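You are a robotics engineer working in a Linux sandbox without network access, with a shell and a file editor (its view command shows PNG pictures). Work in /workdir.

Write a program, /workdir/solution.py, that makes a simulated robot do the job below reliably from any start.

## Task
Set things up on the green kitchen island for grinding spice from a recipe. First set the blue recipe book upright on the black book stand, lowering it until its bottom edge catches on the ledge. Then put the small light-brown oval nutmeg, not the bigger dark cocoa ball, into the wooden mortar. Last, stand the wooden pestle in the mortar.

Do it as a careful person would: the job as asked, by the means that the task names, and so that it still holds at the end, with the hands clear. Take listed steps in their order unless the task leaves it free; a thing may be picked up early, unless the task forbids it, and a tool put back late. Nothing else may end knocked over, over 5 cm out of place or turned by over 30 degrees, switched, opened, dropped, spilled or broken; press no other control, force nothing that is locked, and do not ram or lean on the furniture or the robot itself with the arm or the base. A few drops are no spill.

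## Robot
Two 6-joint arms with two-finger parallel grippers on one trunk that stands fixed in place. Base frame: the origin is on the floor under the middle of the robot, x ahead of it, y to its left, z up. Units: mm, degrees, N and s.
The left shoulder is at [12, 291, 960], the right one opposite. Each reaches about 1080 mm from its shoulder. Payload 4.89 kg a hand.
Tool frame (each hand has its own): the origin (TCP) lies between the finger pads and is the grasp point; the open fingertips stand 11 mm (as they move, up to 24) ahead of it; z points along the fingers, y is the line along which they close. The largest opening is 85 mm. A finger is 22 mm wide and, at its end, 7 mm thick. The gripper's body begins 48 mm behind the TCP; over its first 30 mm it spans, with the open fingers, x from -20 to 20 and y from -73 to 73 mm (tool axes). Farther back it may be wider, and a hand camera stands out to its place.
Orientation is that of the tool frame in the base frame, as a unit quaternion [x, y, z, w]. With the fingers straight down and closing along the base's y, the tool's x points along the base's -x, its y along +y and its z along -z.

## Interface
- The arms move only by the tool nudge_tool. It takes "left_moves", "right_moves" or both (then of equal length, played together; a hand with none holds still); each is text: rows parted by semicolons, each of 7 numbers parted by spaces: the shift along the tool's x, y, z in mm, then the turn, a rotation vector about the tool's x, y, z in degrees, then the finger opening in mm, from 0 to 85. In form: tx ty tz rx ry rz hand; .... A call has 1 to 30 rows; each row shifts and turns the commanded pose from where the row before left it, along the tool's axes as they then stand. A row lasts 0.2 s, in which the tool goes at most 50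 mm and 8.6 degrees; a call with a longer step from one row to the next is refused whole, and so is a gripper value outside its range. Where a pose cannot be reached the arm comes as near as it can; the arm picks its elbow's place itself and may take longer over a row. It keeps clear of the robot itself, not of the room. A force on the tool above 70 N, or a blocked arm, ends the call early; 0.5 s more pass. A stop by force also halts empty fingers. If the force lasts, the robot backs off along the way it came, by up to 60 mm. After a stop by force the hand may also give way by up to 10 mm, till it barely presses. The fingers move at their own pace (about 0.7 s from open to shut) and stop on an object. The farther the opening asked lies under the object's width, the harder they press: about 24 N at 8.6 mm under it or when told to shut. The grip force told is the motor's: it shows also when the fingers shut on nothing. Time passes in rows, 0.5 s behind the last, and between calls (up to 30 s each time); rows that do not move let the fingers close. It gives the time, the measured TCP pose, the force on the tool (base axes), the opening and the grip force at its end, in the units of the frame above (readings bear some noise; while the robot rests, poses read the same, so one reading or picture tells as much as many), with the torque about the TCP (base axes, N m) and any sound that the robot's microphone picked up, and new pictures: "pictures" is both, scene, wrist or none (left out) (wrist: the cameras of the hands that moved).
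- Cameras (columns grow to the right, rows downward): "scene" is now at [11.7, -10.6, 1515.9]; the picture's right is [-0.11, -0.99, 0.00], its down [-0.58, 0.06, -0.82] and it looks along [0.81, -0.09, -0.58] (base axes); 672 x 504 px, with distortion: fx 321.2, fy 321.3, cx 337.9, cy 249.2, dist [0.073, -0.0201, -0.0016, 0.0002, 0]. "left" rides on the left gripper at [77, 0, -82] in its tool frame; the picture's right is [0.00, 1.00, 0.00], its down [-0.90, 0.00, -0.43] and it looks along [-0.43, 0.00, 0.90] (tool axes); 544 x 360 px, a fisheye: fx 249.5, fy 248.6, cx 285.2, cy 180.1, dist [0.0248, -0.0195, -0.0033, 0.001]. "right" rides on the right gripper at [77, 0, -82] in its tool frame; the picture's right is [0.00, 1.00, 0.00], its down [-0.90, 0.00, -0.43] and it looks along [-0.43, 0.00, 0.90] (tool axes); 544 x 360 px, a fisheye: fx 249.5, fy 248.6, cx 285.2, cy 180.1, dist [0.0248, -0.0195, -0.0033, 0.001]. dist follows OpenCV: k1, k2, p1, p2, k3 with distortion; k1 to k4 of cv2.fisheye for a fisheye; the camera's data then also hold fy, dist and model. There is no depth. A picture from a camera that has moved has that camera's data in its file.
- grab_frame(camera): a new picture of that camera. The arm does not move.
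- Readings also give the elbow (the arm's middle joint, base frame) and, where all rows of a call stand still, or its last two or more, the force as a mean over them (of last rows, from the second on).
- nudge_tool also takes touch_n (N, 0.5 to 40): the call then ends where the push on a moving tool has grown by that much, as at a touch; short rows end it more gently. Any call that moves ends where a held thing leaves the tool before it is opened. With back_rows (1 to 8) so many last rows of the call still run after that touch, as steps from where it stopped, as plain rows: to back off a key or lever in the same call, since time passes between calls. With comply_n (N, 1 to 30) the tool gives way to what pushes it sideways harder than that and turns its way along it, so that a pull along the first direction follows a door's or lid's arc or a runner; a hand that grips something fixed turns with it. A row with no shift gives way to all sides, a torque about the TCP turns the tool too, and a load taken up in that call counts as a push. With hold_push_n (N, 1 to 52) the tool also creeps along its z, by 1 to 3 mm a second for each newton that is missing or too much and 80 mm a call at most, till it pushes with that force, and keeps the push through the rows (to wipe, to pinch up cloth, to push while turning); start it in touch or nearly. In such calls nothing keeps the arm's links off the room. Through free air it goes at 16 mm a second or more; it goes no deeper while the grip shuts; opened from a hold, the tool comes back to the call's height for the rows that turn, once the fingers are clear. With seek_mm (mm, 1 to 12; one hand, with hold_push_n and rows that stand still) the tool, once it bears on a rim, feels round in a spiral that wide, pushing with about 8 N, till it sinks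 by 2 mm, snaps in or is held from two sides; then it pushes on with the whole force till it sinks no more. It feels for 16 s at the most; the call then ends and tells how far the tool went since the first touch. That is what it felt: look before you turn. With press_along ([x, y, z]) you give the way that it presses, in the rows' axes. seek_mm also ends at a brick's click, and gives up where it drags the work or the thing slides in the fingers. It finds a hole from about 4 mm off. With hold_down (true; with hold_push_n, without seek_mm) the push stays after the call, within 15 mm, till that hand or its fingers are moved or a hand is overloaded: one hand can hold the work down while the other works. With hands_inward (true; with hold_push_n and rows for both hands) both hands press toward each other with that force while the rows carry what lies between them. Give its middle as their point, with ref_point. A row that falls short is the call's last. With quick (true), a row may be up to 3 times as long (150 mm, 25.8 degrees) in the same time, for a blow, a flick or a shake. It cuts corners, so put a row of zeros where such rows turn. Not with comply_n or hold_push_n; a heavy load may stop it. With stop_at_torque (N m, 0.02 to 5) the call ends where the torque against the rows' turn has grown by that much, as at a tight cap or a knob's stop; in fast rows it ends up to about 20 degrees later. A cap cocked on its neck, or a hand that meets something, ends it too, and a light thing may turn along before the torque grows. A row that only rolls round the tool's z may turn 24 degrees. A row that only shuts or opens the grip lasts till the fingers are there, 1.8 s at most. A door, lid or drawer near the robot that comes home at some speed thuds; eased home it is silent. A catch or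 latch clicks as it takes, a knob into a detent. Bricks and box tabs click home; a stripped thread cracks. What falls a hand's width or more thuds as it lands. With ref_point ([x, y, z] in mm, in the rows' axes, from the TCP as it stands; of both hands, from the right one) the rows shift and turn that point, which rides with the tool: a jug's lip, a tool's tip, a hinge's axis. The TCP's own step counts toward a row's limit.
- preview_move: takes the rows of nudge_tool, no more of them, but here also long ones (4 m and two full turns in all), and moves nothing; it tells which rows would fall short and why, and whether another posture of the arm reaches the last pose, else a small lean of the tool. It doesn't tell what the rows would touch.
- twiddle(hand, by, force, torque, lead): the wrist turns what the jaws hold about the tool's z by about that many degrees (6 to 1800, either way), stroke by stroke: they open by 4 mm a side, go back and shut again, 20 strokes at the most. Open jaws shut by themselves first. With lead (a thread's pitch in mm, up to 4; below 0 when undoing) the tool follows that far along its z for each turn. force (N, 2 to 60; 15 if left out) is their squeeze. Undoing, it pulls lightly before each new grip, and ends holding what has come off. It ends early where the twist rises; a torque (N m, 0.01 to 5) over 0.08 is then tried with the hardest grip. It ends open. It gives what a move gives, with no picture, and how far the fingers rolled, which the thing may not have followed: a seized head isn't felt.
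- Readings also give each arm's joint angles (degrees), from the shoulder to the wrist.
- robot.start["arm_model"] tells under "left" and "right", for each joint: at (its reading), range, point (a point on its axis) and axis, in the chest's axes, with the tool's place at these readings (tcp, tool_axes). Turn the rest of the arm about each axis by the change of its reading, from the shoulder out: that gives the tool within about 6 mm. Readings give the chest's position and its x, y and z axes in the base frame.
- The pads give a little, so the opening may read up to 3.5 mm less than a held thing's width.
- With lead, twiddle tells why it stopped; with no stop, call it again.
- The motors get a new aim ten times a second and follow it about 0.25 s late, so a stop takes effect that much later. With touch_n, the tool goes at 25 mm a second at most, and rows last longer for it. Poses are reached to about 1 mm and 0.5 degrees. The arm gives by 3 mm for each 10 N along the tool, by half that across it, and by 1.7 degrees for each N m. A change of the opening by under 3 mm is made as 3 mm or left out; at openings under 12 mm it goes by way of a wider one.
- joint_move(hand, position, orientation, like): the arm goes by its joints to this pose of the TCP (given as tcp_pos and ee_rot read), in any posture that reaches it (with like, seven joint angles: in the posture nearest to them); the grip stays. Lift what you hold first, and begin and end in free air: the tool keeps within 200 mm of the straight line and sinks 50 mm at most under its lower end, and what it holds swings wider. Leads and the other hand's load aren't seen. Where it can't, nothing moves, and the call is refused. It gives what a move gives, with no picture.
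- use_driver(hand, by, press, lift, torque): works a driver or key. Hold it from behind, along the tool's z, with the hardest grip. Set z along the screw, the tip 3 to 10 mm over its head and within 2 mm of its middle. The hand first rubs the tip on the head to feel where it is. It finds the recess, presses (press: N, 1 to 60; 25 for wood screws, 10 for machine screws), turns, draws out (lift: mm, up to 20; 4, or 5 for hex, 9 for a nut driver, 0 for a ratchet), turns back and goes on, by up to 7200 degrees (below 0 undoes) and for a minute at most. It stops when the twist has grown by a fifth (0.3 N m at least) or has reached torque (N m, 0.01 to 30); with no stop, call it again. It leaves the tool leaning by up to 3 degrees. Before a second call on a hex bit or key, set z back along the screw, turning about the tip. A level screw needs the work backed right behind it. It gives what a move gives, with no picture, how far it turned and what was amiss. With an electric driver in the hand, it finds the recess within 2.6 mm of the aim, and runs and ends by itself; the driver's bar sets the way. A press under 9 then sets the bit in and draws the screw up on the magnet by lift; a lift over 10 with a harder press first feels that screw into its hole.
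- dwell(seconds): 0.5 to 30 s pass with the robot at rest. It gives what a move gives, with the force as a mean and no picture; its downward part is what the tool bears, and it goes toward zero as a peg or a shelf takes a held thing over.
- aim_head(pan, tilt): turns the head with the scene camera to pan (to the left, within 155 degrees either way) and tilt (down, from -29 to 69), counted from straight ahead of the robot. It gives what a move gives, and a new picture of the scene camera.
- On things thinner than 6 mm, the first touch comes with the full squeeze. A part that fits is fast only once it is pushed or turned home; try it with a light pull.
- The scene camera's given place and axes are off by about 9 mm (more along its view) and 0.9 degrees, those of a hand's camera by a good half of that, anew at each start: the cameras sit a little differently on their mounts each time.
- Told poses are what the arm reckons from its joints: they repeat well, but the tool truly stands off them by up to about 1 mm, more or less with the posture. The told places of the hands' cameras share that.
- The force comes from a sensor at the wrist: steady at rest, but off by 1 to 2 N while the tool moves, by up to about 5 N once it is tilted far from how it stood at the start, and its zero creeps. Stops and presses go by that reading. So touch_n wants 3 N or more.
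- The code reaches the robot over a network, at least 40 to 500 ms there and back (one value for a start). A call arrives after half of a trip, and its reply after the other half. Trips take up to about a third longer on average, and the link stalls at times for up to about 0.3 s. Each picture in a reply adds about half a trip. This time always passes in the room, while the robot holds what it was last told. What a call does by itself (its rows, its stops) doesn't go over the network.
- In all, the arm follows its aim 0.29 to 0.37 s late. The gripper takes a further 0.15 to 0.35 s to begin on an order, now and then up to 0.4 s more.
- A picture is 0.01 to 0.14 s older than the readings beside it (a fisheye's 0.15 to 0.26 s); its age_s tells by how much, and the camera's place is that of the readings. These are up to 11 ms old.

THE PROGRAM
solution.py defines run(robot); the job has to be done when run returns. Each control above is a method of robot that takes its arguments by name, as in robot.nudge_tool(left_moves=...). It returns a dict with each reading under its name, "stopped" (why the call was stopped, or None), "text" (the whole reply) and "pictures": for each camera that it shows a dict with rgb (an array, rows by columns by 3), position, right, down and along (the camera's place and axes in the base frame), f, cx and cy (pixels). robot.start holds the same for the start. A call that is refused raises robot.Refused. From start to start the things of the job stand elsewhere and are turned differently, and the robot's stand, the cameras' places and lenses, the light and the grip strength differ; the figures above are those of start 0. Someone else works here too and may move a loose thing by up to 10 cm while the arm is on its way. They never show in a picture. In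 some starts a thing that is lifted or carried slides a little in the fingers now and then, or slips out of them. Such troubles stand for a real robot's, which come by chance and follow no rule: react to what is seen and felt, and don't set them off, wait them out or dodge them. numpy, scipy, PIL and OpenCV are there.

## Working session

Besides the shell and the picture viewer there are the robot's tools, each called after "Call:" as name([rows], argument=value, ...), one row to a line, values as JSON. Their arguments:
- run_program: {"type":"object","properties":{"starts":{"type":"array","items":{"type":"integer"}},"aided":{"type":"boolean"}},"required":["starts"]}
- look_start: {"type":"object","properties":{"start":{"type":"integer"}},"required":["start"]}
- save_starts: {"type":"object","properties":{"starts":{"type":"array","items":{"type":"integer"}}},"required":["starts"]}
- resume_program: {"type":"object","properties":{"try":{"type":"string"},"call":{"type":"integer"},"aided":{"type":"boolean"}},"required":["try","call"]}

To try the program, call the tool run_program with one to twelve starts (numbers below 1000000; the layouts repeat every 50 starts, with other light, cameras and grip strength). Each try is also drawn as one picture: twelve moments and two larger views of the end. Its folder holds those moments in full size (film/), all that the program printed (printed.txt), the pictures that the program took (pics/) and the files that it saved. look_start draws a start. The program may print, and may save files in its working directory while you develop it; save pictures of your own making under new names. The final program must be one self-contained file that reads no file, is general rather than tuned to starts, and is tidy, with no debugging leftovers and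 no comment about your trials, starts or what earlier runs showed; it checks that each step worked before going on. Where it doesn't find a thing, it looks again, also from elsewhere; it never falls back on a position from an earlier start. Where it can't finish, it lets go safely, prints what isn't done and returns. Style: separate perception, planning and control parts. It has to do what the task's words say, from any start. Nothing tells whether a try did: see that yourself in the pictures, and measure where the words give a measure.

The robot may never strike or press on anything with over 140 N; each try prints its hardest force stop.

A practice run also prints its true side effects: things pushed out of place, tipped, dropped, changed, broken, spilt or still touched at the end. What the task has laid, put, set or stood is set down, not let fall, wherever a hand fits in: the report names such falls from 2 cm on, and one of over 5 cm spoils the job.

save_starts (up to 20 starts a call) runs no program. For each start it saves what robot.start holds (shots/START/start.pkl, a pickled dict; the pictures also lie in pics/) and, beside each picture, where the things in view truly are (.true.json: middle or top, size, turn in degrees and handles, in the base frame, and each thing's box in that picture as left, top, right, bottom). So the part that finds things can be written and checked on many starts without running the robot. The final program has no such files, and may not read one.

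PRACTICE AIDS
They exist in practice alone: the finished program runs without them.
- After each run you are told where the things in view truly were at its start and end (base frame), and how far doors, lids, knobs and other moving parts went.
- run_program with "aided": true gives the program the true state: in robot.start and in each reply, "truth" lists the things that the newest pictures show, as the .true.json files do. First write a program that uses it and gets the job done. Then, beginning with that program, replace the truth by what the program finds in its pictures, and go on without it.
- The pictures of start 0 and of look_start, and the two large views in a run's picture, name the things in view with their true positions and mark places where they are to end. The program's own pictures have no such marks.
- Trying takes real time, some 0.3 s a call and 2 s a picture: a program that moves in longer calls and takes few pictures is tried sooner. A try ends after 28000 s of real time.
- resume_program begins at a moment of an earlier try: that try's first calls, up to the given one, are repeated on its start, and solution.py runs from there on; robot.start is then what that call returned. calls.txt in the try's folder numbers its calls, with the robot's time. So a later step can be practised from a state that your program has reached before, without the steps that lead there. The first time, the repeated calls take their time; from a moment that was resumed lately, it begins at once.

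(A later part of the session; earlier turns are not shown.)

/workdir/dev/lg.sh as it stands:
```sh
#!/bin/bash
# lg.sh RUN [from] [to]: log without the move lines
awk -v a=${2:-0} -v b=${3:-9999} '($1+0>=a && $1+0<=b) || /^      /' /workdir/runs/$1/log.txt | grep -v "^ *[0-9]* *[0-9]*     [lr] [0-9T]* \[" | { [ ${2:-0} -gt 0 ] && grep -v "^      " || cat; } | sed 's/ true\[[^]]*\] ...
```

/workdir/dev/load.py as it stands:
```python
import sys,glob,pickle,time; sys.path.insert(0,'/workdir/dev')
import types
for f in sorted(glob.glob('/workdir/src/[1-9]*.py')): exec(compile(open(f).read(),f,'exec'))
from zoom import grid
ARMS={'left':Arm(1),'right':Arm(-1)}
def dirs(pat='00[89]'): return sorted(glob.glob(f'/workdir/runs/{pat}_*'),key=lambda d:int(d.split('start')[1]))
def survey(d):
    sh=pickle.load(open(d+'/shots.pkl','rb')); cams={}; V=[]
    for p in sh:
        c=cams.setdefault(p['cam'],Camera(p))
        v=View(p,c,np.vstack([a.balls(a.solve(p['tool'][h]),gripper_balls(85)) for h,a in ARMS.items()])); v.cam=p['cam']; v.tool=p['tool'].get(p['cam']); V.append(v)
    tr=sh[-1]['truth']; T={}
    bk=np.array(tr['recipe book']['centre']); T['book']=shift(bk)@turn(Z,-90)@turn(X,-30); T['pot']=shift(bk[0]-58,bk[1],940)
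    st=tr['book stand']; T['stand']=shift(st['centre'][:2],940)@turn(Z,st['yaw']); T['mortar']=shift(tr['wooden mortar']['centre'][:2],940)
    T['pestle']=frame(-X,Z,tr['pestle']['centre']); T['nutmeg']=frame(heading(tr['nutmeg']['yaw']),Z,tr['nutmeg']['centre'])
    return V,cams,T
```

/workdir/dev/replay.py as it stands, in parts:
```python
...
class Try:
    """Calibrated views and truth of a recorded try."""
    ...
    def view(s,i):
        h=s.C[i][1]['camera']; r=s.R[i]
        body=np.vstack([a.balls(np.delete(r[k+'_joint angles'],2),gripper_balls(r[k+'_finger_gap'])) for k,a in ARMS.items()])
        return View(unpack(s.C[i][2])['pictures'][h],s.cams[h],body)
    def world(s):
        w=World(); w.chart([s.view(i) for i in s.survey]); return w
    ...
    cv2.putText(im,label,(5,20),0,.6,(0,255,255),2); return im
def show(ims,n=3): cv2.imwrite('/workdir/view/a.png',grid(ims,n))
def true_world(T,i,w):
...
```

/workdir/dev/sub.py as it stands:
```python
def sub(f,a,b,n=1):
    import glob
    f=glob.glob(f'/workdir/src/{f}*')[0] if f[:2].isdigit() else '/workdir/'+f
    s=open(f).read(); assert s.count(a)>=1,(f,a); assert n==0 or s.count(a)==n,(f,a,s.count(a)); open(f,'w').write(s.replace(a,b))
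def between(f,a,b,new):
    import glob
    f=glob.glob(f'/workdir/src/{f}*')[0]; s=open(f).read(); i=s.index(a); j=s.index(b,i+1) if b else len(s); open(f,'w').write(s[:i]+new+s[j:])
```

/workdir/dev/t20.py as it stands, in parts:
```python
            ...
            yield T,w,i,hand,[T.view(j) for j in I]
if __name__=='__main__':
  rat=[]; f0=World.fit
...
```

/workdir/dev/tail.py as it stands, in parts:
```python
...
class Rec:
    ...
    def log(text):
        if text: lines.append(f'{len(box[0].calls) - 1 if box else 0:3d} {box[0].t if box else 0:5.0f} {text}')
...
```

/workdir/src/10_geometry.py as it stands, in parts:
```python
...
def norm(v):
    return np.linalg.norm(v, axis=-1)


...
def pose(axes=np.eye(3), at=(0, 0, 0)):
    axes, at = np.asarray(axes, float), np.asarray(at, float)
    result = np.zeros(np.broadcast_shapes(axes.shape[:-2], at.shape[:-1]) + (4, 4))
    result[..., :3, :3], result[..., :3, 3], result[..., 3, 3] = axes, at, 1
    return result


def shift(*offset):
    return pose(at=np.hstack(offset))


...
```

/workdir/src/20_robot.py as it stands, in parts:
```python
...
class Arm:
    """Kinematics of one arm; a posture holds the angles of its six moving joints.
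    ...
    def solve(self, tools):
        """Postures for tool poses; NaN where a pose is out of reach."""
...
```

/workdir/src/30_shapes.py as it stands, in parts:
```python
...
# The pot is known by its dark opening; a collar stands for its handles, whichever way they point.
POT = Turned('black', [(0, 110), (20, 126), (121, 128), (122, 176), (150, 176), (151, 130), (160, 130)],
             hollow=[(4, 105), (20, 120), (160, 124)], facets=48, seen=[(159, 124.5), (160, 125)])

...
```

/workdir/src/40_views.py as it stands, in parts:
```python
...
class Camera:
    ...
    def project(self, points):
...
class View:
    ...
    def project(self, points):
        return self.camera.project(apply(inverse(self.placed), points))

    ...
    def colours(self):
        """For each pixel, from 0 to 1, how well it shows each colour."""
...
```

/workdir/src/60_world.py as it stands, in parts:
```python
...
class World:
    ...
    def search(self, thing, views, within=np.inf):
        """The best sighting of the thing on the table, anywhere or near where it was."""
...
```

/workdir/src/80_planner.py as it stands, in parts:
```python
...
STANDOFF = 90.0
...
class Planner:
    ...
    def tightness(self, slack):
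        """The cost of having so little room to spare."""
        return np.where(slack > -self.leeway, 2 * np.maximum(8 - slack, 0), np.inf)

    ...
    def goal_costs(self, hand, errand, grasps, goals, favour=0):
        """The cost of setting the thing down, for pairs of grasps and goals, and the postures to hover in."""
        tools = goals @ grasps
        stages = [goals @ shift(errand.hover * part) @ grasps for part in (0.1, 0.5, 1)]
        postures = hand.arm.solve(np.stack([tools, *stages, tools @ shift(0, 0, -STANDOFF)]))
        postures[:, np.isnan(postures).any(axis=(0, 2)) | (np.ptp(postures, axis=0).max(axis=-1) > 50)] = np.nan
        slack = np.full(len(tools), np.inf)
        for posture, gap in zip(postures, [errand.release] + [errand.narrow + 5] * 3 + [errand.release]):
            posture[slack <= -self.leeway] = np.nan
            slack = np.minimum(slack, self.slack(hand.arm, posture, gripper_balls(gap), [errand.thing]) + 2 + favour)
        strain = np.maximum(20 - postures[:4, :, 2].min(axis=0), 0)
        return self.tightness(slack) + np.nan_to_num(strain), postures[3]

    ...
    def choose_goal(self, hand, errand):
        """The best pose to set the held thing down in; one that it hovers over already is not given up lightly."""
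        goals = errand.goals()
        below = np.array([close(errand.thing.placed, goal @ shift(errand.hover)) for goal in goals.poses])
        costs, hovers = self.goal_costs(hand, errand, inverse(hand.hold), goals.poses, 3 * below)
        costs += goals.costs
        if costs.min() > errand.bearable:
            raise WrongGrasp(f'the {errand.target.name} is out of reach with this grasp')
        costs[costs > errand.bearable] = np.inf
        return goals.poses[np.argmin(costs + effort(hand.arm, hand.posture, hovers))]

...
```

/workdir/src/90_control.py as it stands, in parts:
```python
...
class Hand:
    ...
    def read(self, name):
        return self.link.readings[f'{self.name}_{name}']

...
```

```bash
cd /workdir/dev; (python t7.py > /tmp/t7_before.txt 2>&1 &) ; sleep 3; python - <<'EOF'
from sub import *
sub('30','(151, 130), (160, 130)],','(151, 130), (162, 130)],')
sub('30','hollow=[(4, 105), (20, 120), (160, 124)]','hollow=[(4, 105), (20, 119), (162, 119)]')
sub('80','''        """The cost of setting the thing down, for pairs of grasps and goals, and the postures to hover in."""
        tools = goals @ grasps
        stages = [goals @ shift(errand.hover * part) @ grasps for part in (0.1, 0.5, 1)]
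        postures = hand.arm.solve(np.stack([tools, *stages, tools @ shift(0, 0, -STANDOFF)]))
''','''        """The cost of setting the thing down, for pairs of grasps and goals, and the postures to hover in.

        favour eases the margins by so many mm, so that a plan outlasts small changes in what is seen.
        """
        tools = goals @ grasps
        stages = [goals @ shift(errand.hover * part) @ grasps for part in (0.1, 0.5, 1)]
        away = tools @ pose(at=np.multiply.outer(8 * favour - STANDOFF, Z))
        postures = hand.arm.solve(np.stack([tools, *stages, away]))
''')
sub('80','''        strain = np.maximum(20 - postures[:4, :, 2].min(axis=0), 0)
        return self.tightness(slack) + np.nan_to_num(strain), postures[3]''','''        spare = np.minimum(postures - Arm.LOW, Arm.HIGH - postures)[:4].min(axis=(0, 2))
        return self.tightness(slack) + np.nan_to_num(np.maximum(13 - spare, 0)), postures[3]''')
sub('80','goals.poses, 3 * below)','goals.poses, 2 + below)')
EOF
nproc; python t7.py > /tmp/t7_after.txt 2>&1; paste -d'\n' /tmp/t7_before.txt /tmp/t7_after.txt | cut -c1-170
```

```text
2
 0 | r 42 g40 phi-75 a46 d21 s1 ->10 L4/1072 sl13 t2 | l 16 g46  ->9 L2/368 sl24 t2 | l 13 g50  ->0 L3/640 sl16 t1
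 0 | r 51 g40 phi-60 a46 d13 s1 ->4 L4/992 sl7 t2 | l 15 g46  ->9 L2/368 sl24 t2 | l 16 g50  ->0 L2/696 sl18 t1
 1 | r 38 g40 phi-45 a0 d21 s-1 ->5 L4/1152 sl13 t3 | l 16 g46  ->10 L3/456 sl23 t3 | l 13 g50  ->0 L2/692 sl6 t1
 1 | r 40 g26 phi-45 a0 d21 s-1 ->5 L4/1152 sl8 t3 | l 16 g46  ->10 L3/456 sl23 t2 | l 13 g50  ->0 L2/692 sl6 t1
 2 | r 78 g26 phi-60 a46 d21 s1 pass 18 phi75 a-62 d42 s1 ->7 L2/904 sl18 t8 | l 18 g46  ->12 L2/720 sl25 t2 | l 14 g50  ->0 L3/716 sl7 t1
 2 | r 85 g40 phi-75 a46 d21 s1 pass 19 phi75 a-62 d42 s1 ->7 L2/468 sl18 t8 | l 18 g46  ->12 L2/720 sl25 t2 | l 14 g50  ->0 L3/716 sl7 t1
 3 | r 37 g40 phi-45 a0 d21 s-1 ->5 L4/1076 sl12 t2 | l 17 g46  ->11 L2/764 sl25 t2 | l 17 g50  ->0 L3/740 sl6 t1
 3 | r 40 g26 phi-45 a0 d21 s-1 ->5 L4/1112 sl7 t3 | l 17 g46  ->11 L2/764 sl25 t2 | l 17 g50  ->0 L4/976 sl6 t1
 4 | l 67 g26 phi64 a-68 d21 s1 ->7 L4/1160 sl13 t3 | l 21 g46  ->14 L3/720 sl26 t3 | l 19 g50  ->0 L3/792 sl7 t1
 4 | l 72 g26 phi64 a-68 d21 s1 ->7 L3/1048 sl8 t3 | l 21 g46  ->14 L2/704 sl19 t3 | l 19 g50  ->0 L3/712 sl7 t1
 5 | r 40 g26 phi-45 a0 d21 s-1 ->5 L4/1332 sl11 t3 | l 21 g46  ->14 L2/864 sl25 t3 | l 14 g50  ->0 L3/712 sl7 t1
 5 | r 44 g26 phi-45 a0 d21 s-1 ->5 L4/1428 sl7 t3 | l 21 g46  ->14 L2/864 sl25 t3 | l 14 g50  ->0 L4/900 sl7 t1
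 6 | l 56 g40 phi60 a-46 d13 s1 ->4 L3/976 sl12 t4 | l 18 g46  ->11 L2/728 sl18 t2 | l 17 g50  ->0 L5/1056 sl7 t1
 6 | l 60 g40 phi60 a-46 d13 s1 ->4 L4/1304 sl6 t3 | l 18 g46  ->11 L2/736 sl25 t2 | l 18 g50  ->0 L2/800 sl8 t1
 7 | l 47 g26 phi60 a-62 d31 s1 ->7 L4/1104 sl13 t3 | l 17 g46  ->11 L2/632 sl26 t3 | l 35 g38  ->0 L2/824 sl1 t1
 7 | l 63 g26 phi60 a-62 d21 s1 ->7 L3/1012 sl8 t4 | l 17 g46  ->11 L2/604 sl26 t3 | l 35 g38  ->0 L3/824 sl2 t1
 8 | l 57 g26 phi60 a-46 d13 s1 ->4 L4/1324 sl12 t4 | l 16 g46  ->10 L2/656 sl27 t2 | l 16 g50  ->0 L4/828 sl5 t1
 8 | l 61 g26 phi60 a-46 d21 s1 ->7 L4/1296 sl8 t4 | l 16 g46  ->10 L2/656 sl27 t2 | l 18 g50  ->0 L5/824 sl5 t1
 9 | r 85 g40 phi-75 a46 d21 s1 pass 18 phi0 a-46 d31 s1 ->4 L2/876 sl17 t9 | l 13 g46  ->9 L3/356 sl20 t1 | l 20 g50  ->0 L4/908 sl7 t1
 9 | r 88 g40 phi-75 a46 d21 s1 pass 18 phi0 a-46 d31 s1 ->4 L2/876 sl17 t9 | l 13 g46  ->9 L3/356 sl20 t1 | l 20 g50  ->0 L4/908 sl7 t1
10 | r 34 g26 phi30 a24 d21 s-1 ->2 L3/1016 sl11 t3 | l 16 g46  ->11 L2/456 sl26 t3 | l 13 g50  ->0 L3/764 sl6 t1
10 | r 40 g26 phi30 a0 d31 s1 ->7 L5/1124 sl7 t4 | l 16 g46  ->11 L2/456 sl26 t3 | l 14 g50  ->0 L3/736 sl8 t1
11 | r 56 g40 phi-60 a46 d21 s-1 ->7 L4/1472 sl11 t5 | l 17 g46  ->11 L2/476 sl22 t4 | l 34 g38  ->0 L3/944 sl7 t1
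11 | r 59 g26 phi-60 a46 d21 s-1 ->7 L6/2484 sl6 t6 | l 17 g46  ->11 L2/476 sl22 t3 | l 34 g38  ->0 L3/768 sl5 t1
12 | l 103 g26 phi70 a-68 d21 s1 pass 20 phi-45 a62 d42 s-1 ->9 L3/1140 sl20 t8 | l 17 g46  ->10 L2/840 sl25 t2 | l 24 g50  ->0 L3/884 sl5 t1
12 | l 108 g26 phi70 a-68 d21 s1 pass 20 phi-45 a62 d42 s-1 ->9 L3/1140 sl20 t7 | l 17 g46  ->10 L2/840 sl25 t2 | l 24 g50  ->0 L4/808 sl5 t1
13 | r 52 g26 phi-60 a62 d31 s-1 ->7 L6/2216 sl10 t4 | l 16 g46  ->9 L2/736 sl25 t2 | l 14 g50  ->0 L3/692 sl7 t1
13 | r 67 g26 phi-60 a62 d21 s-1 ->7 L4/1872 sl6 t5 | l 16 g46  ->9 L2/772 sl26 t2 | l 14 g50  ->0 L4/856 sl7 t1
14 | r 27 g26 phi-15 a-24 d31 s-1 ->5 L4/896 sl12 t3 | l 18 g46  ->10 L1/940 sl18 t2 | l 14 g50  ->0 L2/672 sl7 t1
14 | r 31 g26 phi-15 a0 d31 s-1 ->5 L4/1000 sl7 t3 | l 17 g46  ->10 L1/940 sl18 t2 | l 14 g50  ->0 L2/672 sl7 t1
15 | r 29 g26 phi-15 a0 d31 s-1 ->6 L6/1584 sl10 t3 | l 17 g46  ->12 L2/468 sl24 t3 !!no hand can take the pestle where it lies
15 | r 32 g26 phi-15 a0 d31 s-1 ->6 L4/1132 sl7 t4 | l 17 g46  ->12 L2/468 sl24 t3 !!no hand can take the pestle where it lies
16 | l 270 g26 phi70 a-68 d21 s-1 pass 191 phi-90 a44 d110 s-1 pass 197 phi-64 a68 d21 s1 !!there is no free way for the arm | l 25 g46  ->17 L2/924 sl25 t2 | l 14 g50  -
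16 | l 274 g26 phi70 a-68 d21 s1 pass 191 phi-90 a44 d110 s-1 pass 197 phi-64 a68 d21 s1 !!there is no free way for the arm | l 25 g46  ->17 L2/924 sl25 t2 | l 18 g50  ->
17 | l 47 g26 phi60 a-62 d31 s1 ->7 L4/960 sl12 t2 | l 15 g46  ->9 L2/416 sl26 t2 | l 18 g50  ->0 L2/704 sl1 t1
17 | l 55 g40 phi60 a-46 d13 s1 ->4 L3/908 sl7 t3 | l 15 g46  ->9 L2/416 sl26 t3 | l 18 g50  ->0 L3/872 sl1 t1
18 | r 24 g40 phi0 a0 d31 s1 ->4 L3/1004 sl12 t3 | l 15 g46  ->10 L2/604 sl20 t1 | l 13 g50  ->0 L2/724 sl4 t1
18 | r 26 g26 phi0 a0 d31 s1 ->4 L4/984 sl7 t3 | l 15 g46  ->10 L2/604 sl20 t2 | l 13 g50  ->0 L2/724 sl4 t1
19 | r 27 g26 phi-30 a0 d31 s-1 ->7 L4/1056 sl10 t3 | l 17 g46  ->11 L2/436 sl19 t2 | l 13 g50  ->0 L2/664 sl17 t1
19 | r 35 g26 phi-30 a0 d31 s-1 ->7 L5/1068 sl6 t3 | l 17 g46  ->11 L2/436 sl19 t2 | l 16 g50  ->0 L2/716 sl19 t1
20 | r 40 g26 phi-45 a0 d21 s-1 ->8 L5/1772 sl10 t3 | l 15 g46  ->11 L2/472 sl25 t2 | l 25 g50  ->0 L2/660 sl-2 t1
20 | r 47 g26 phi-45 a0 d21 s-1 ->8 L5/2008 sl6 t3 | l 15 g46  ->11 L2/472 sl25 t3 | l 26 g50  ->0 L3/780 sl-3 t1
21 | r 38 g26 phi-45 a0 d21 s-1 ->5 L4/1120 sl11 t3 | l 15 g46  ->9 L2/660 sl25 t2 | l 15 g50  ->0 L4/1068 sl6 t1
21 | r 41 g26 phi-45 a0 d21 s-1 ->5 L3/1012 sl8 t3 | l 15 g46  ->9 L2/660 sl25 t2 | l 18 g50  ->0 L3/736 sl5 t1
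23 | r 39 g40 phi-45 a0 d21 s-1 ->5 L4/1952 sl13 t4 | l 17 g46  ->11 L2/744 sl26 t3 | l 16 g50  ->0 L3/756 sl7 t1
23 | r 41 g26 phi-45 a0 d21 s-1 ->5 L5/1944 sl6 t4 | l 17 g46  ->11 L2/744 sl26 t3 | l 16 g50  ->0 L3/756 sl7 t1
24 | l 64 g40 phi64 a-68 d13 s1 ->3 L3/860 sl12 t4 | l 23 g46  ->16 L2/760 sl26 t2 | l 13 g50  ->0 L3/680 sl8 t1
24 | l 68 g40 phi64 a-68 d13 s1 ->3 L3/860 sl7 t4 | l 23 g46  ->16 L2/760 sl26 t2 | l 13 g50  ->0 L3/680 sl8 t1
```

```bash
cd /workdir/dev; python - <<'EOF'
from sub import *
sub('30','(151, 130), (162, 130)],','(151, 130), (160, 130)],')
sub('30','hollow=[(4, 105), (20, 119), (162, 119)]','hollow=[(4, 105), (20, 120), (160, 121)]')
EOF
python t7.py "range(0,12)" > /tmp/a1.txt 2>&1 & python t7.py "range(12,25)" > /tmp/a2.txt 2>&1; wait; cat /tmp/a1.txt /tmp/a2.txt | cut -d'|' -f1,2 > /tmp/a3.txt; cut -d'|' -f1,2 /tmp/t7_before.txt | paste - /tmp/a3.txt | cut -c1-200
```

```text
 0 | r 42 g40 phi-75 a46 d21 s1 ->10 L4/1072 sl13 t2 	 0 | r 47 g26 phi-60 a46 d21 s1 ->7 L4/972 sl9 t3 
 1 | r 38 g40 phi-45 a0 d21 s-1 ->5 L4/1152 sl13 t3 	 1 | r 39 g26 phi-45 a0 d21 s-1 ->5 L5/1268 sl9 t3 
 2 | r 78 g26 phi-60 a46 d21 s1 pass 18 phi75 a-62 d42 s1 ->7 L2/904 sl18 t8 	 2 | r 82 g40 phi-75 a46 d21 s1 pass 19 phi75 a-62 d42 s1 ->7 L2/468 sl18 t8 
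 3 | r 37 g40 phi-45 a0 d21 s-1 ->5 L4/1076 sl12 t2 	 3 | r 38 g26 phi-45 a0 d21 s-1 ->5 L4/1112 sl9 t3 
 4 | l 67 g26 phi64 a-68 d21 s1 ->7 L4/1160 sl13 t3 	 4 | l 68 g40 phi64 a-68 d21 s1 ->7 L3/1048 sl11 t3 
 5 | r 40 g26 phi-45 a0 d21 s-1 ->5 L4/1332 sl11 t3 	 5 | r 40 g26 phi-45 a0 d21 s-1 ->5 L5/1596 sl8 t3 
 6 | l 56 g40 phi60 a-46 d13 s1 ->4 L3/976 sl12 t4 	 6 | l 56 g40 phi60 a-46 d13 s1 ->4 L3/976 sl9 t4 
 7 | l 47 g26 phi60 a-62 d31 s1 ->7 L4/1104 sl13 t3 	 7 | l 58 g26 phi60 a-62 d21 s1 ->7 L3/988 sl11 t3 
 8 | l 57 g26 phi60 a-46 d13 s1 ->4 L4/1324 sl12 t4 	 8 | l 58 g26 phi60 a-46 d13 s1 ->4 L5/1392 sl9 t4 
 9 | r 85 g40 phi-75 a46 d21 s1 pass 18 phi0 a-46 d31 s1 ->4 L2/876 sl17 t9 	 9 | r 85 g40 phi-75 a46 d21 s1 pass 18 phi0 a-46 d31 s1 ->4 L2/876 sl17 t8 
10 | r 34 g26 phi30 a24 d21 s-1 ->2 L3/1016 sl11 t3 	10 | r 36 g26 phi30 a0 d31 s1 ->7 L4/824 sl10 t3 
11 | r 56 g40 phi-60 a46 d21 s-1 ->7 L4/1472 sl11 t5 	11 | r 58 g26 phi-60 a46 d21 s-1 ->7 L6/2396 sl10 t4 
12 | l 103 g26 phi70 a-68 d21 s1 pass 20 phi-45 a62 d42 s-1 ->9 L3/1140 sl20 t8 	12 | l 104 g26 phi70 a-68 d21 s1 pass 20 phi-45 a62 d42 s-1 ->9 L3/1140 sl20 t8 
13 | r 52 g26 phi-60 a62 d31 s-1 ->7 L6/2216 sl10 t4 	13 | r 66 g26 phi-60 a62 d21 s-1 ->7 L5/1828 sl9 t5 
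14 | r 27 g26 phi-15 a-24 d31 s-1 ->5 L4/896 sl12 t3 	14 | r 28 g26 phi-15 a0 d31 s-1 ->5 L6/1152 sl9 t4 
15 | r 29 g26 phi-15 a0 d31 s-1 ->6 L6/1584 sl10 t3 	15 | r 29 g26 phi-15 a0 d31 s-1 ->6 L5/1256 sl8 t3 
16 | l 270 g26 phi70 a-68 d21 s-1 pass 191 phi-90 a44 d110 s-1 pass 197 phi-64 a68 d21 s1 !!there is no free way for the arm 	16 | l 270 g40 phi70 a-68 d21 s1 pass 191 phi-90 a44 d110 s-1 pass 197 phi
17 | l 47 g26 phi60 a-62 d31 s1 ->7 L4/960 sl12 t2 	17 | l 51 g40 phi60 a-46 d13 s1 ->4 L3/908 sl9 t3 
18 | r 24 g40 phi0 a0 d31 s1 ->4 L3/1004 sl12 t3 	18 | r 24 g26 phi0 a0 d31 s1 ->4 L3/1004 sl9 t3 
19 | r 27 g26 phi-30 a0 d31 s-1 ->7 L4/1056 sl10 t3 	19 | r 30 g26 phi-30 a0 d31 s-1 ->7 L4/956 sl7 t3 
20 | r 40 g26 phi-45 a0 d21 s-1 ->8 L5/1772 sl10 t3 	20 | r 41 g26 phi-45 a0 d21 s-1 ->8 L4/2148 sl8 t3 
21 | r 38 g26 phi-45 a0 d21 s-1 ->5 L4/1120 sl11 t3 	21 | r 38 g26 phi-45 a0 d21 s-1 ->5 L3/1036 sl10 t3 
23 | r 39 g40 phi-45 a0 d21 s-1 ->5 L4/1952 sl13 t4 	23 | r 41 g26 phi-45 a0 d21 s-1 ->5 L5/2164 sl9 t3 
24 | l 64 g40 phi64 a-68 d13 s1 ->3 L3/860 sl12 t4 	24 | l 64 g40 phi64 a-68 d13 s1 ->3 L3/860 sl9 t3 
```

```bash
cd /workdir; for s in 21 35 36 15 34; do echo "== $s"; dev/lg.sh 018_start$s | grep -v "goal at\|locate stand\|locate mortar\|^ [a-z]\|SURVEY" | cut -c1-135; done
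```

```text
== 21
 26 56 chart 0.83/491 0.74/788 0.87/344 0.74/805 0.81/372 0.86/256
 26 56 PICK_UP book
 26 56 grasp right cost38 gap26 at[ 0 0 94] z[-0.71 0. -0.71] phi-45 s-1
 31 86 locate book v2 True [0.70/202] err[1 0 0] yaw-90.0 tilt12 up29
 34 96 SET_DOWN book
 39 112 follow True [0.73/139 0.79/139] [ 3.4 -0.3 0.8 0.4 -1. -0.5] err[ 1 -1 3] yaw-107.0 tilt7
 45 131 follow True [0.74/230 0.74/230] [-0.6 0.7 -0.4 -0.3 -0.2 -0. ] err[ 0 -1 3] yaw-112.0 tilt0
 49 138 follow True [0.62/102 0.66/102] [ 0.5 -0.3 1. -0. -0.3 -0.3] err[0 0 2] yaw-112.0 tilt0
 53 147 locate book v2 True [0.15/137 s0.64/320 0.64/320] err[-1 -1 0] yaw-112.0 tilt6 up24
 53 147 PICK_UP nutmeg
 53 147 grasp left cost23 gap46 at[16 0 0] z[-1. 0. 0.] phi-90 s-1
 58 161 locate nutmeg v2 True [0.78/84] err[0 1 0] yaw127.0 tilt0 up90 pep6/6.4
 63 176 SET_DOWN nutmeg
 78 210 locate nutmeg v2 True [0.58/39 s0.21/40 0.56/36] err[1 1 2] yaw25.0 tilt26 up96 pep4/76.8
 78 210 PICK_UP pestle
 78 210 grasp left cost14 gap50 at[10 -2 21] z[-0.95 0.17 -0.26] phi-75 s1
 83 221 locate pestle v2 True [0.76/138] err[3 0 0] yaw-180.0 tilt9 up90 pep4/61.5
 86 232 SET_DOWN pestle
 92 252 follow True [0.41/101 0.42/96 0.43/96] [ 0.8 -0.3 -0. 0. -0.3 -0.1] err[ 2 1 -1] yaw-137.0 tilt65
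 95 259 follow True [0.58/87 0.64/87] [ 1.2 0.2 -1.1 -0. -1.5 0. ] err[-1 1 -1] yaw-57.0 tilt89
 98 265 follow True [0.65/85 0.65/85] [-0.4 0.2 0.3 -0. 0.1 -0. ] err[-1 1 -1] yaw29.0 tilt90
102 276 follow True [0.64/55 0.64/55] [-0.2 0.1 -0.1 -0. 0. 0. ] err[-1 1 -1] yaw83.0 tilt90
106 284 locate pestle v2 True [0.62/68] err[ 0 0 -2] yaw-43.0 tilt90 up1 pep4/20.1
== 35
 26 50 chart 0.84/514 0.71/775 0.84/353 0.71/829 0.87/338 0.86/259
 26 50 PICK_UP book
 26 50 grasp left cost47 gap26 at[-62 0 84] z[ 0.87 0. -0.5 ] phi60 s1
 31 78 locate book v2 True [0.58/183 s0.47/179] err[ 0 -1 0] yaw-90.0 tilt12 up29
 34 90 SET_DOWN book
 39 110 follow True [0.32/174 0.65/170] [14.2 -0.4 5.8 -0.1 0.2 -0.3] err[0 0 0] yaw-14.0 tilt11
 42 113 follow True [0.77/170 0.77/171] [ 0.5 -0.1 -0.6 0. 0.1 -0.1] err[-1 0 0] yaw-1.0 tilt1
 46 118 follow True [0.72/146 0.72/145] [ 0.2 -0.1 -0.3 -0.2 0. 0.1] err[-2 -1 0] yaw-1.0 tilt0
 50 125 locate book v2 True [0.47/271 s0.68/203 0.71/272] err[-1 0 1] yaw-1.0 tilt7 up25
 50 125 PICK_UP nutmeg
 50 125 grasp left cost15 gap46 at[16 0 0] z[-1. 0. 0.] phi-90 s1
 57 148 locate nutmeg v2 True [0.65/86] err[-1 -1 0] yaw29.0 tilt0 up90 pep21/6.1
 62 161 SET_DOWN nutmeg
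 77 191 locate nutmeg v2 False [0.35/40 s0.28/32 0.37/38] err[-2 3 1] yaw63.0 tilt36 up102 pep15/40.7
 79 196 locate nutmeg v3 False [0.28/81 s0.24/39 0.31/74] err[-2 3 2] yaw65.0 tilt35 up102 pep15/40.7
 81 204 locate nutmeg v4 False [0.28/81 s0.40/51 0.31/74] err[-2 3 2] yaw65.0 tilt35 up102 pep15/40.7
 83 212 locate nutmeg v5 False [0.32/119 s0.45/78 0.35/121] err[-2 3 2] yaw65.0 tilt35 up102 pep15/40.7
113 280 locate nutmeg v14 True [0.46/204 s0.21/136 0.47/201] err[0 1 3] yaw65.0 tilt35 up102 pep12/40.1
113 280 PICK_UP pestle
113 280 grasp left cost26 gap50 at[10 -2 6] z[-0.95 0.17 -0.26] phi-75 s1
119 299 locate pestle v2 True [0.75/126] err[2 1 0] yaw-180.0 tilt9 up90 pep13/34.0
122 309 SET_DOWN pestle
126 319 follow True [0.63/101 0.64/101] [ 1.1 0.1 -0.3 -0.1 -0.2 -0.2] err[1 1 0] yaw-167.0 tilt25
130 329 follow True [0.72/86 0.73/86] [ 0.3 0.1 1.1 -0. -0.2 0.1] err[ 1 -1 -1] yaw-76.0 tilt89
134 337 follow True [0.65/61 0.67/61] [-0.1 -0. 0.4 -0. -0.1 -0.1] err[ 0 -1 -1] yaw-73.0 tilt89
138 344 locate pestle v2 True [0.67/70] err[ 1 -2 -3] yaw-2.0 tilt90 up1 pep-4/30.8
== 36
 26 62 chart 0.86/495 0.79/711 0.78/316 0.71/727 0.90/364 0.88/213
 26 62 PICK_UP book
 26 62 grasp left cost65 gap26 at[-68 0 84] z[ 0.94 0. -0.34] phi70 s1
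 31 92 locate book v2 True [0.60/159 s0.60/159] err[ 1 -1 1] yaw-90.0 tilt12 up29
 34 106 SET_DOWN book
 38 121 follow True [0.72/140 0.74/141] [ 1. -0. 0.2 -0.1 -0.2 0.3] err[ 1 -1 1] yaw-62.0 tilt6
 41 125 follow True [0.70/163 0.66/164] [ 0.7 0.3 -0.5 0. 0.3 0.1] err[ 1 0 -1] yaw-78.0 tilt6
 45 132 follow True [0.70/141 0.70/142] [-0.1 0.1 -0.1 -0.2 0.1 0.2] err[ 1 0 -1] yaw-79.0 tilt6
 49 142 locate book v2 True [0.35/142 s0.57/262 0.57/262] err[ 1 -2 0] yaw-79.0 tilt6 up24
 49 142 PICK_UP nutmeg
 49 142 grasp left cost15 gap46 at[16 0 0] z[-1. 0. 0.] phi-90 s1
 55 164 locate nutmeg v2 True [0.68/80] err[-1 -1 0] yaw-132.0 tilt0 up90 pep33/3.9
 60 178 SET_DOWN nutmeg
 75 214 locate nutmeg v2 True [0.55/38 s0.39/61 0.57/40] err[ 2 -1 0] yaw-62.0 tilt9 up102 pep29/136.7
 75 214 PICK_UP pestle
 75 214 grasp left cost10 gap50 at[10 0 24] z[-0.87 0. -0.5 ] phi-60 s1
 80 227 locate pestle v2 True [0.60/144 s0.64/145] err[ 0 0 -1] yaw-180.0 tilt9 up91 pep26/122.7
 83 240 SET_DOWN pestle
 89 259 follow True [0.47/88 0.47/92 0.49/89] [-0.5 -0.4 -1.1 0.1 -0.2 0.1] err[0 0 1] yaw-148.0 tilt57
 92 270 follow True [0.60/85 0.59/86 0.59/87] [ 0.1 -0. 1.1 0. 0.1 0. ] err[ 1 0 -1] yaw-99.0 tilt90
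 96 282 follow True [0.52/61 0.53/62 0.54/59] [-0.4 0.1 0.4 0.1 0. 0.1] err[ 1 0 -1] yaw104.0 tilt91
100 292 locate pestle v2 True [0.61/60 s0.29/104 0.61/60] err[ 1 -1 -2] yaw64.0 tilt90 up0 pep25/57.4
== 15
 26 52 chart 0.91/490 0.85/743 0.83/333 0.77/827 0.88/385 0.92/264
 26 52 PICK_UP book
 26 52 grasp right cost29 gap26 at[ 0 0 84] z[-0.26 0. -0.97] phi-15 s-1
 31 83 locate book v2 True [0.84/236] err[1 0 0] yaw-90.0 tilt12 up29
 34 92 SET_DOWN book
 40 117 follow True [0.73/214 0.72/214] [ 0.3 -0.5 5.2 0.5 -1.4 0.2] err[ 1 -1 2] yaw176.0 tilt4
 43 122 follow True [0.78/224 0.78/224] [ 0.4 0.1 1.6 -0.1 -0.1 0. ] err[ 0 -1 1] yaw172.0 tilt0
 47 126 follow True [0.78/203 0.78/203] [ 1.7 -0.1 4.9 0. -0.1 0.1] err[0 0 1] yaw172.0 tilt0
 51 132 locate book v2 True [0.40/233 s0.87/293 0.86/293] err[0 0 0] yaw172.0 tilt6 up24
 51 132 PICK_UP nutmeg
 51 132 grasp left cost15 gap46 at[16 0 0] z[-1. 0. 0.] phi-90 s1
 57 150 locate nutmeg v2 True [0.68/81] err[0 0 0] yaw-131.0 tilt0 up90 pep6/9.5
 62 163 SET_DOWN nutmeg
 77 197 locate nutmeg v2 False [0.37/37 s0.39/22 0.43/32] err[4 3 1] yaw17.0 tilt20 up78 pep12/50.2
 79 205 locate nutmeg v3 False [0.38/80 s0.45/25 0.32/71] err[4 3 1] yaw29.0 tilt20 up78 pep12/50.2
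 81 212 locate nutmeg v4 False [0.35/109 s0.38/83 0.35/99] err[4 3 1] yaw30.0 tilt20 up78 pep12/50.2
 83 216 locate nutmeg v5 True [0.35/153 s0.45/26 0.37/134] err[1 0 3] yaw30.0 tilt20 up80 pep13/62.5
 83 216 PICK_UP pestle
 83 216 grasp left cost26 gap50 at[ 9 2 60] z[-0.85 -0.15 -0.5 ] phi-60 s1
 89 235 locate pestle v2 True [0.62/121 s0.62/120 0.36/37] err[ 2 0 -1] yaw-180.0 tilt9 up91 pep18/60.5
 92 247 SET_DOWN pestle
 98 265 follow True [0.09/126 0.55/88 0.56/88] [-2.9 0.1 -0.4 0.1 13.2 0.2] err[ 1 0 -3] yaw-171.0 tilt15
102 275 follow True [0.46/65 0.63/70] [ 0.3 0.1 -5.3 0. -1.8 0.1] err[1 0 0] yaw-41.0 tilt88
106 283 follow True [0.46/44 0.46/45 0.46/45] [ 0.4 -0. 0.1 0. 0.1 0. ] err[1 0 0] yaw56.0 tilt90
110 291 locate pestle v2 True [0.63/50] err[ 2 0 -1] yaw-49.0 tilt90 up1 pep14/25.9
== 34
 26 55 chart 0.87/531 0.86/684 0.82/354 0.73/868 0.89/356 0.89/263
 26 55 PICK_UP book
 26 55 grasp right cost87 gap40 at[46 0 94] z[-0.97 0. -0.26] phi-75 s1
 31 88 locate book v2 True [0.68/200] err[1 0 0] yaw-90.0 tilt12 up29
 34 98 SET_DOWN book
 34 98 PASS_OVER book
 34 98 pass left cost22 gap40 at[-24 0 84] z[-0.26 0. -0.97] phi-15 s1
 41 126 follow True [0.58/132 0.58/134 0.58/133] [ 1.2 -0.1 0.4 0.1 -0.2 0.3] err[-1 0 0] yaw-60.0 tilt38
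 41 126 pass left cost20 gap40 at[-24 0 84] z[-0.26 0. -0.97] phi-15 s1
 44 139 follow True [0.64/171 0.64/171] [ 0.3 -0.1 0.1 0. -0.1 -0.1] err[-1 0 0] yaw-60.0 tilt38
 49 157 SET_DOWN book
 54 177 follow True [0.71/182 0.72/183] [-0.7 0.1 0.6 -0.1 -0.2 -0.2] err[-1 1 0] yaw83.0 tilt3
 57 181 follow True [0.88/221 0.89/222] [ 0.4 0.1 0.7 -0. 0.1 -0.3] err[-1 0 -1] yaw80.0 tilt0
 61 188 follow True [0.86/199 0.86/199] [-0. 0.3 0.3 0.1 0.2 -0.1] err[-1 0 -2] yaw80.0 tilt0
 65 195 locate book v2 True [0.42/316 s0.80/299 0.80/299] err[ 0 0 -1] yaw80.0 tilt7 up25
 65 195 PICK_UP nutmeg
 65 195 grasp left cost17 gap46 at[16 0 0] z[-1. 0. 0.] phi-90 s-1
 70 211 locate nutmeg v2 True [0.75/82] err[0 0 0] yaw98.0 tilt0 up90 pep1/8.2
 75 225 SET_DOWN nutmeg
 90 256 locate nutmeg v2 True [0.61/84 s0.50/91 0.62/86] err[0 0 2] yaw72.0 tilt7 up79 pep32/71.5
 90 256 PICK_UP pestle
 90 256 grasp left cost16 gap50 at[10 -2 21] z[-0.95 0.17 -0.26] phi-75 s1
 95 266 locate pestle v2 True [0.69/129] err[ 1 1 -1] yaw-180.0 tilt9 up90 pep30/58.6
 98 277 SET_DOWN pestle
104 294 follow True [0.69/101 0.70/99] [-0.3 -0.2 -0.1 -0. -0.4 -0.3] err[1 0 1] yaw-160.0 tilt31
108 304 follow True [0.59/84 0.62/83 0.61/83] [-1.1 -0. 0.5 0. -0.2 0.1] err[ 1 -1 -1] yaw-75.0 tilt89
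112 314 follow True [0.60/59 0.63/59] [ 0.8 -0.1 0. -0. -0. -0.1] err[ 0 0 -1] yaw-82.0 tilt89
116 321 locate pestle v2 True [0.67/63] err[ 1 -2 0] yaw-153.0 tilt90 up2 pep34/34.5
```

```bash
cd /workdir/dev; cat > t32.py <<'EOF'
from replay import *
def crop(v,c,s=70,out=250):
    p=v.project(np.asarray(c,float)); k=s*v.camera.focal[0]/norm(v.eye-c)*2/out
    A=np.array([[k,0,p[0]-k*out/2],[0,k,p[1]-k*out/2]])
    im=cv2.warpAffine((255*(v.rgb[:,:,::-1]/255)**.7).astype(np.uint8),A,(out,out),flags=cv2.INTER_CUBIC|cv2.WARP_INVERSE_MAP)
    tan=cv2.warpAffine((255*v.colours['tan']).astype(np.uint8),A,(out,out),flags=cv2.INTER_CUBIC|cv2.WARP_INVERSE_MAP)
    cv2.putText(im,f'{norm(v.eye-c):.0f}',(3,14),0,.5,(0,255,255),1)
    return im,cv2.cvtColor(tan,cv2.COLOR_GRAY2BGR)
if __name__=='__main__':
    rows=[]
    for r,calls in eval(sys.argv[1]):
        T=Try(r); ims=[crop(T.view(i),T.truths[max(calls)]['nutmeg']['centre']) for i in calls]
        rows+=[np.hstack([a for a,b in ims]),np.hstack([b for a,b in ims])]
    cv2.imwrite('/workdir/view/a.png',np.vstack(rows))
EOF
python t32.py "[('018_start35',[76,77,79,81,83]),('018_start15',[76,77,79,81,83])]"
```

```text
(no output)
```

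View /workdir/view/a.png

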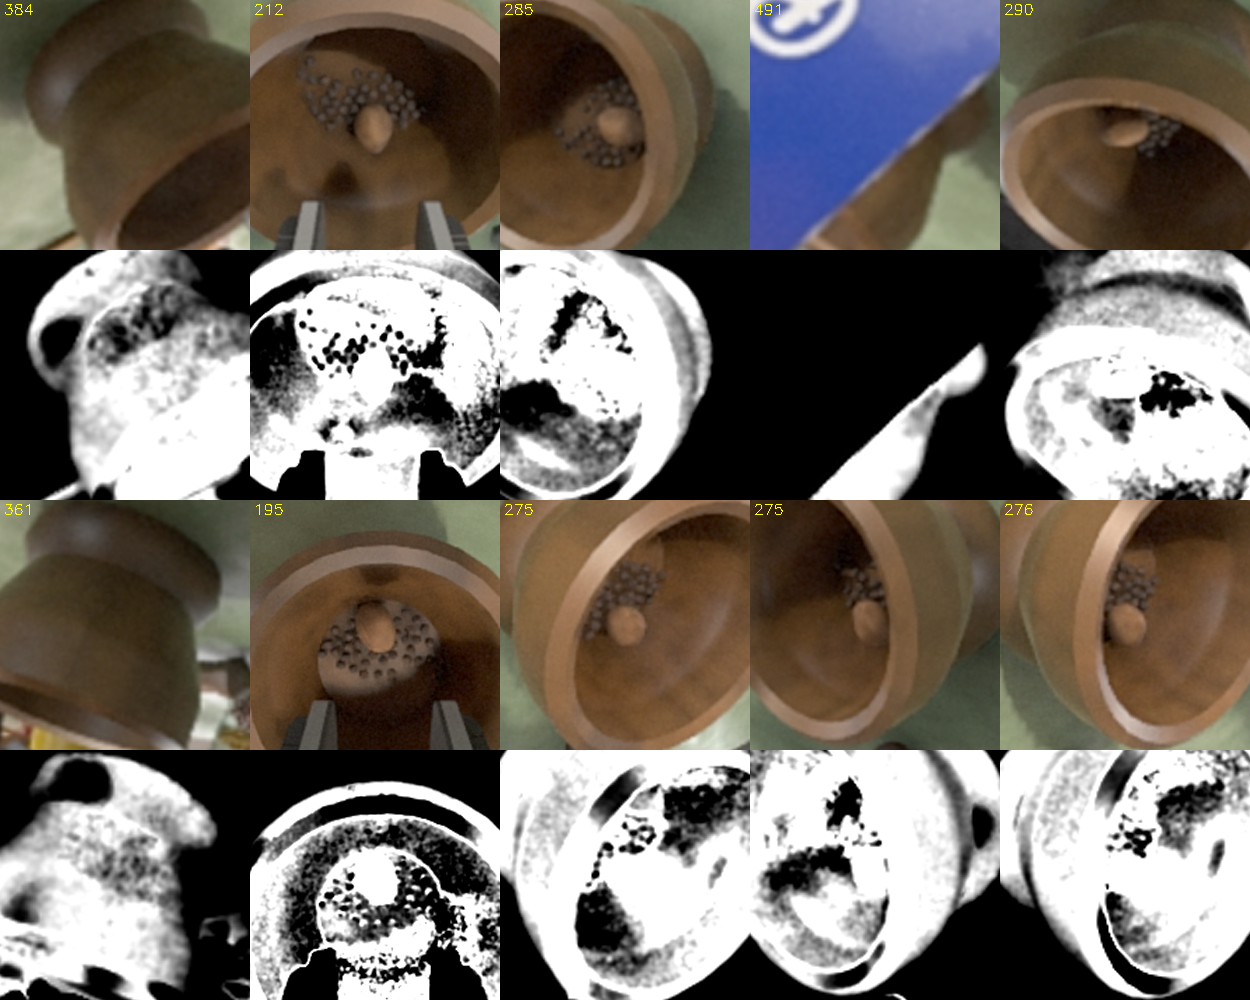

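```bash
cd /workdir/dev; mkdir -p /workdir/cache; cat > t33.py <<'EOF'
"""Caches, for each recorded try, the world and the views for the nutmeg: survey, before the grasp, after the release."""
from replay import *
import os,re
runs=[os.path.basename(d) for d in sorted(glob.glob('/workdir/runs/01[678]_*')) if os.path.exists(d+'/rec.pkl')]
for r in runs[int(sys.argv[1])::2]:
    L=open(f'/workdir/runs/{r}/log.txt').read().split('\n')
    a=max(i for i,l in enumerate(L) if 'SET_DOWN nutmeg' in l); p=min(i for i,l in enumerate(L) if 'PICK_UP nutmeg' in l)
    loc=lambda i0,i1:[(int(l.split()[0]),int(re.search(r' v(\d+)',l)[1])) for l in L[i0:i1] if 'locate nutmeg' in l]
    T=Try(r); w=T.world(); sets={}
    for key,ls in (('table',loc(p,a)[:1]),('mortar',[x for x in loc(a,None) if x[1]<6])):
        sets[key]=[(c,[i for i in T.shots if i<=c][-n:]) for c,n in ls]
    need=set(T.survey)|{i for s in sets.values() for c,I in s for i in I}
    V={}
    for i in need:
        v=T.view(i); V[i]=(T.C[i][2]['pictures'][T.C[i][1]['camera']],v.camera,v.body)
    pickle.dump(dict(w=(w.clutter.full,w.clutter.top,[t.placed for t in w.things]),sets=sets,V=V,survey=T.survey,truths={c:T.truths[c] for s in sets.values() for c,I in s},last=T.truths[-1]),open(f'/workdir/cache/nut_{r}.pkl','wb'))
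    print(r,sets,flush=True)
EOF
python t33.py 0 > /tmp/a1.txt 2>&1 & python t33.py 1 > /tmp/a2.txt 2>&1; wait; cat /tmp/a1.txt /tmp/a2.txt | cut -c1-150 | tail -40; du -sh ../cache; df -h /workdir | tail -1
```

```text
016_start0 {'table': [(88, [87, 88])], 'mortar': [(108, [107, 108]), (110, [107, 108, 110])]}
016_start11 {'table': [(58, [57, 58])], 'mortar': [(78, [77, 78])]}
016_start13 {'table': [(151, [150, 151])], 'mortar': [(172, [171, 172])]}
016_start17 {'table': [(64, [63, 64])], 'mortar': [(84, [83, 84]), (86, [83, 84, 86])]}
016_start2 {'table': [(55, [54, 55])], 'mortar': [(77, [76, 77])]}
016_start8 {'table': [(62, [61, 62])], 'mortar': [(82, [81, 82])]}
017_start16 {'table': [(231, [230, 231])], 'mortar': [(251, [250, 251])]}
017_start20 {'table': [(58, [57, 58])], 'mortar': [(82, [81, 82])]}
017_start23 {'table': [(57, [56, 57])], 'mortar': [(78, [77, 78])]}
017_start25 {'table': [(63, [62, 63])], 'mortar': [(86, [85, 86])]}
017_start27 {'table': [(79, [78, 79])], 'mortar': [(100, [99, 100])]}
017_start29 {'table': [(67, [66, 67])], 'mortar': [(91, [90, 91])]}
018_start21 {'table': [(58, [57, 58])], 'mortar': [(78, [77, 78])]}
018_start31 {'table': [(56, [55, 56])], 'mortar': [(77, [76, 77])]}
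018_start33 {'table': [(105, [104, 105])], 'mortar': [(125, [124, 125])]}
018_start35 {'table': [(57, [56, 57])], 'mortar': [(77, [76, 77]), (79, [76, 77, 79]), (81, [76, 77, 79, 81]), (83, [76, 77, 79, 81, 83])]}
018_start37 {'table': [(66, [65, 66])], 'mortar': [(89, [88, 89]), (91, [88, 89, 91])]}
018_start39 {'table': [(55, [54, 55])], 'mortar': [(75, [74, 75])]}
016_start10 {'table': [(79, [78, 79])], 'mortar': [(99, [98, 99])]}
016_start12 {'table': [(79, [78, 79])], 'mortar': [(99, [98, 99])]}
016_start14 {'table': [(55, [54, 55])], 'mortar': [(77, [76, 77])]}
016_start18 {'table': [(86, [85, 86])], 'mortar': [(108, [107, 108]), (110, [107, 108, 110])]}
016_start5 {'table': [(58, [57, 58])], 'mortar': [(81, [80, 81])]}
016_start9 {'table': [(68, [67, 68])], 'mortar': [(88, [87, 88])]}
017_start19 {'table': [(90, [89, 90])], 'mortar': [(111, [110, 111])]}
017_start22 {'table': [(73, [72, 73])], 'mortar': [(93, [92, 93])]}
017_start24 {'table': [(60, [59, 60])], 'mortar': [(84, [83, 84])]}
017_start26 {'table': [(56, [55, 56])], 'mortar': [(78, [77, 78])]}
017_start28 {'table': [(56, [55, 56])], 'mortar': [(79, [78, 79])]}
018_start15 {'table': [(57, [56, 57])], 'mortar': [(77, [76, 77]), (79, [76, 77, 79]), (81, [76, 77, 79, 81]), (83, [76, 77, 79, 81, 83])]}
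018_start30 {'table': [(64, [63, 64])], 'mortar': [(84, [83, 84])]}
018_start32 {'table': [(64, [63, 64])], 'mortar': [(85, [84, 85])]}
018_start34 {'table': [(70, [69, 70])], 'mortar': [(90, [89, 90])]}
018_start36 {'table': [(55, [54, 55])], 'mortar': [(75, [74, 75])]}
018_start38 {'table': [(55, [54, 55])], 'mortar': [(75, [74, 75])]}
180M	../cache
/dev/vda        252G  4.1G   78G   5% /
```

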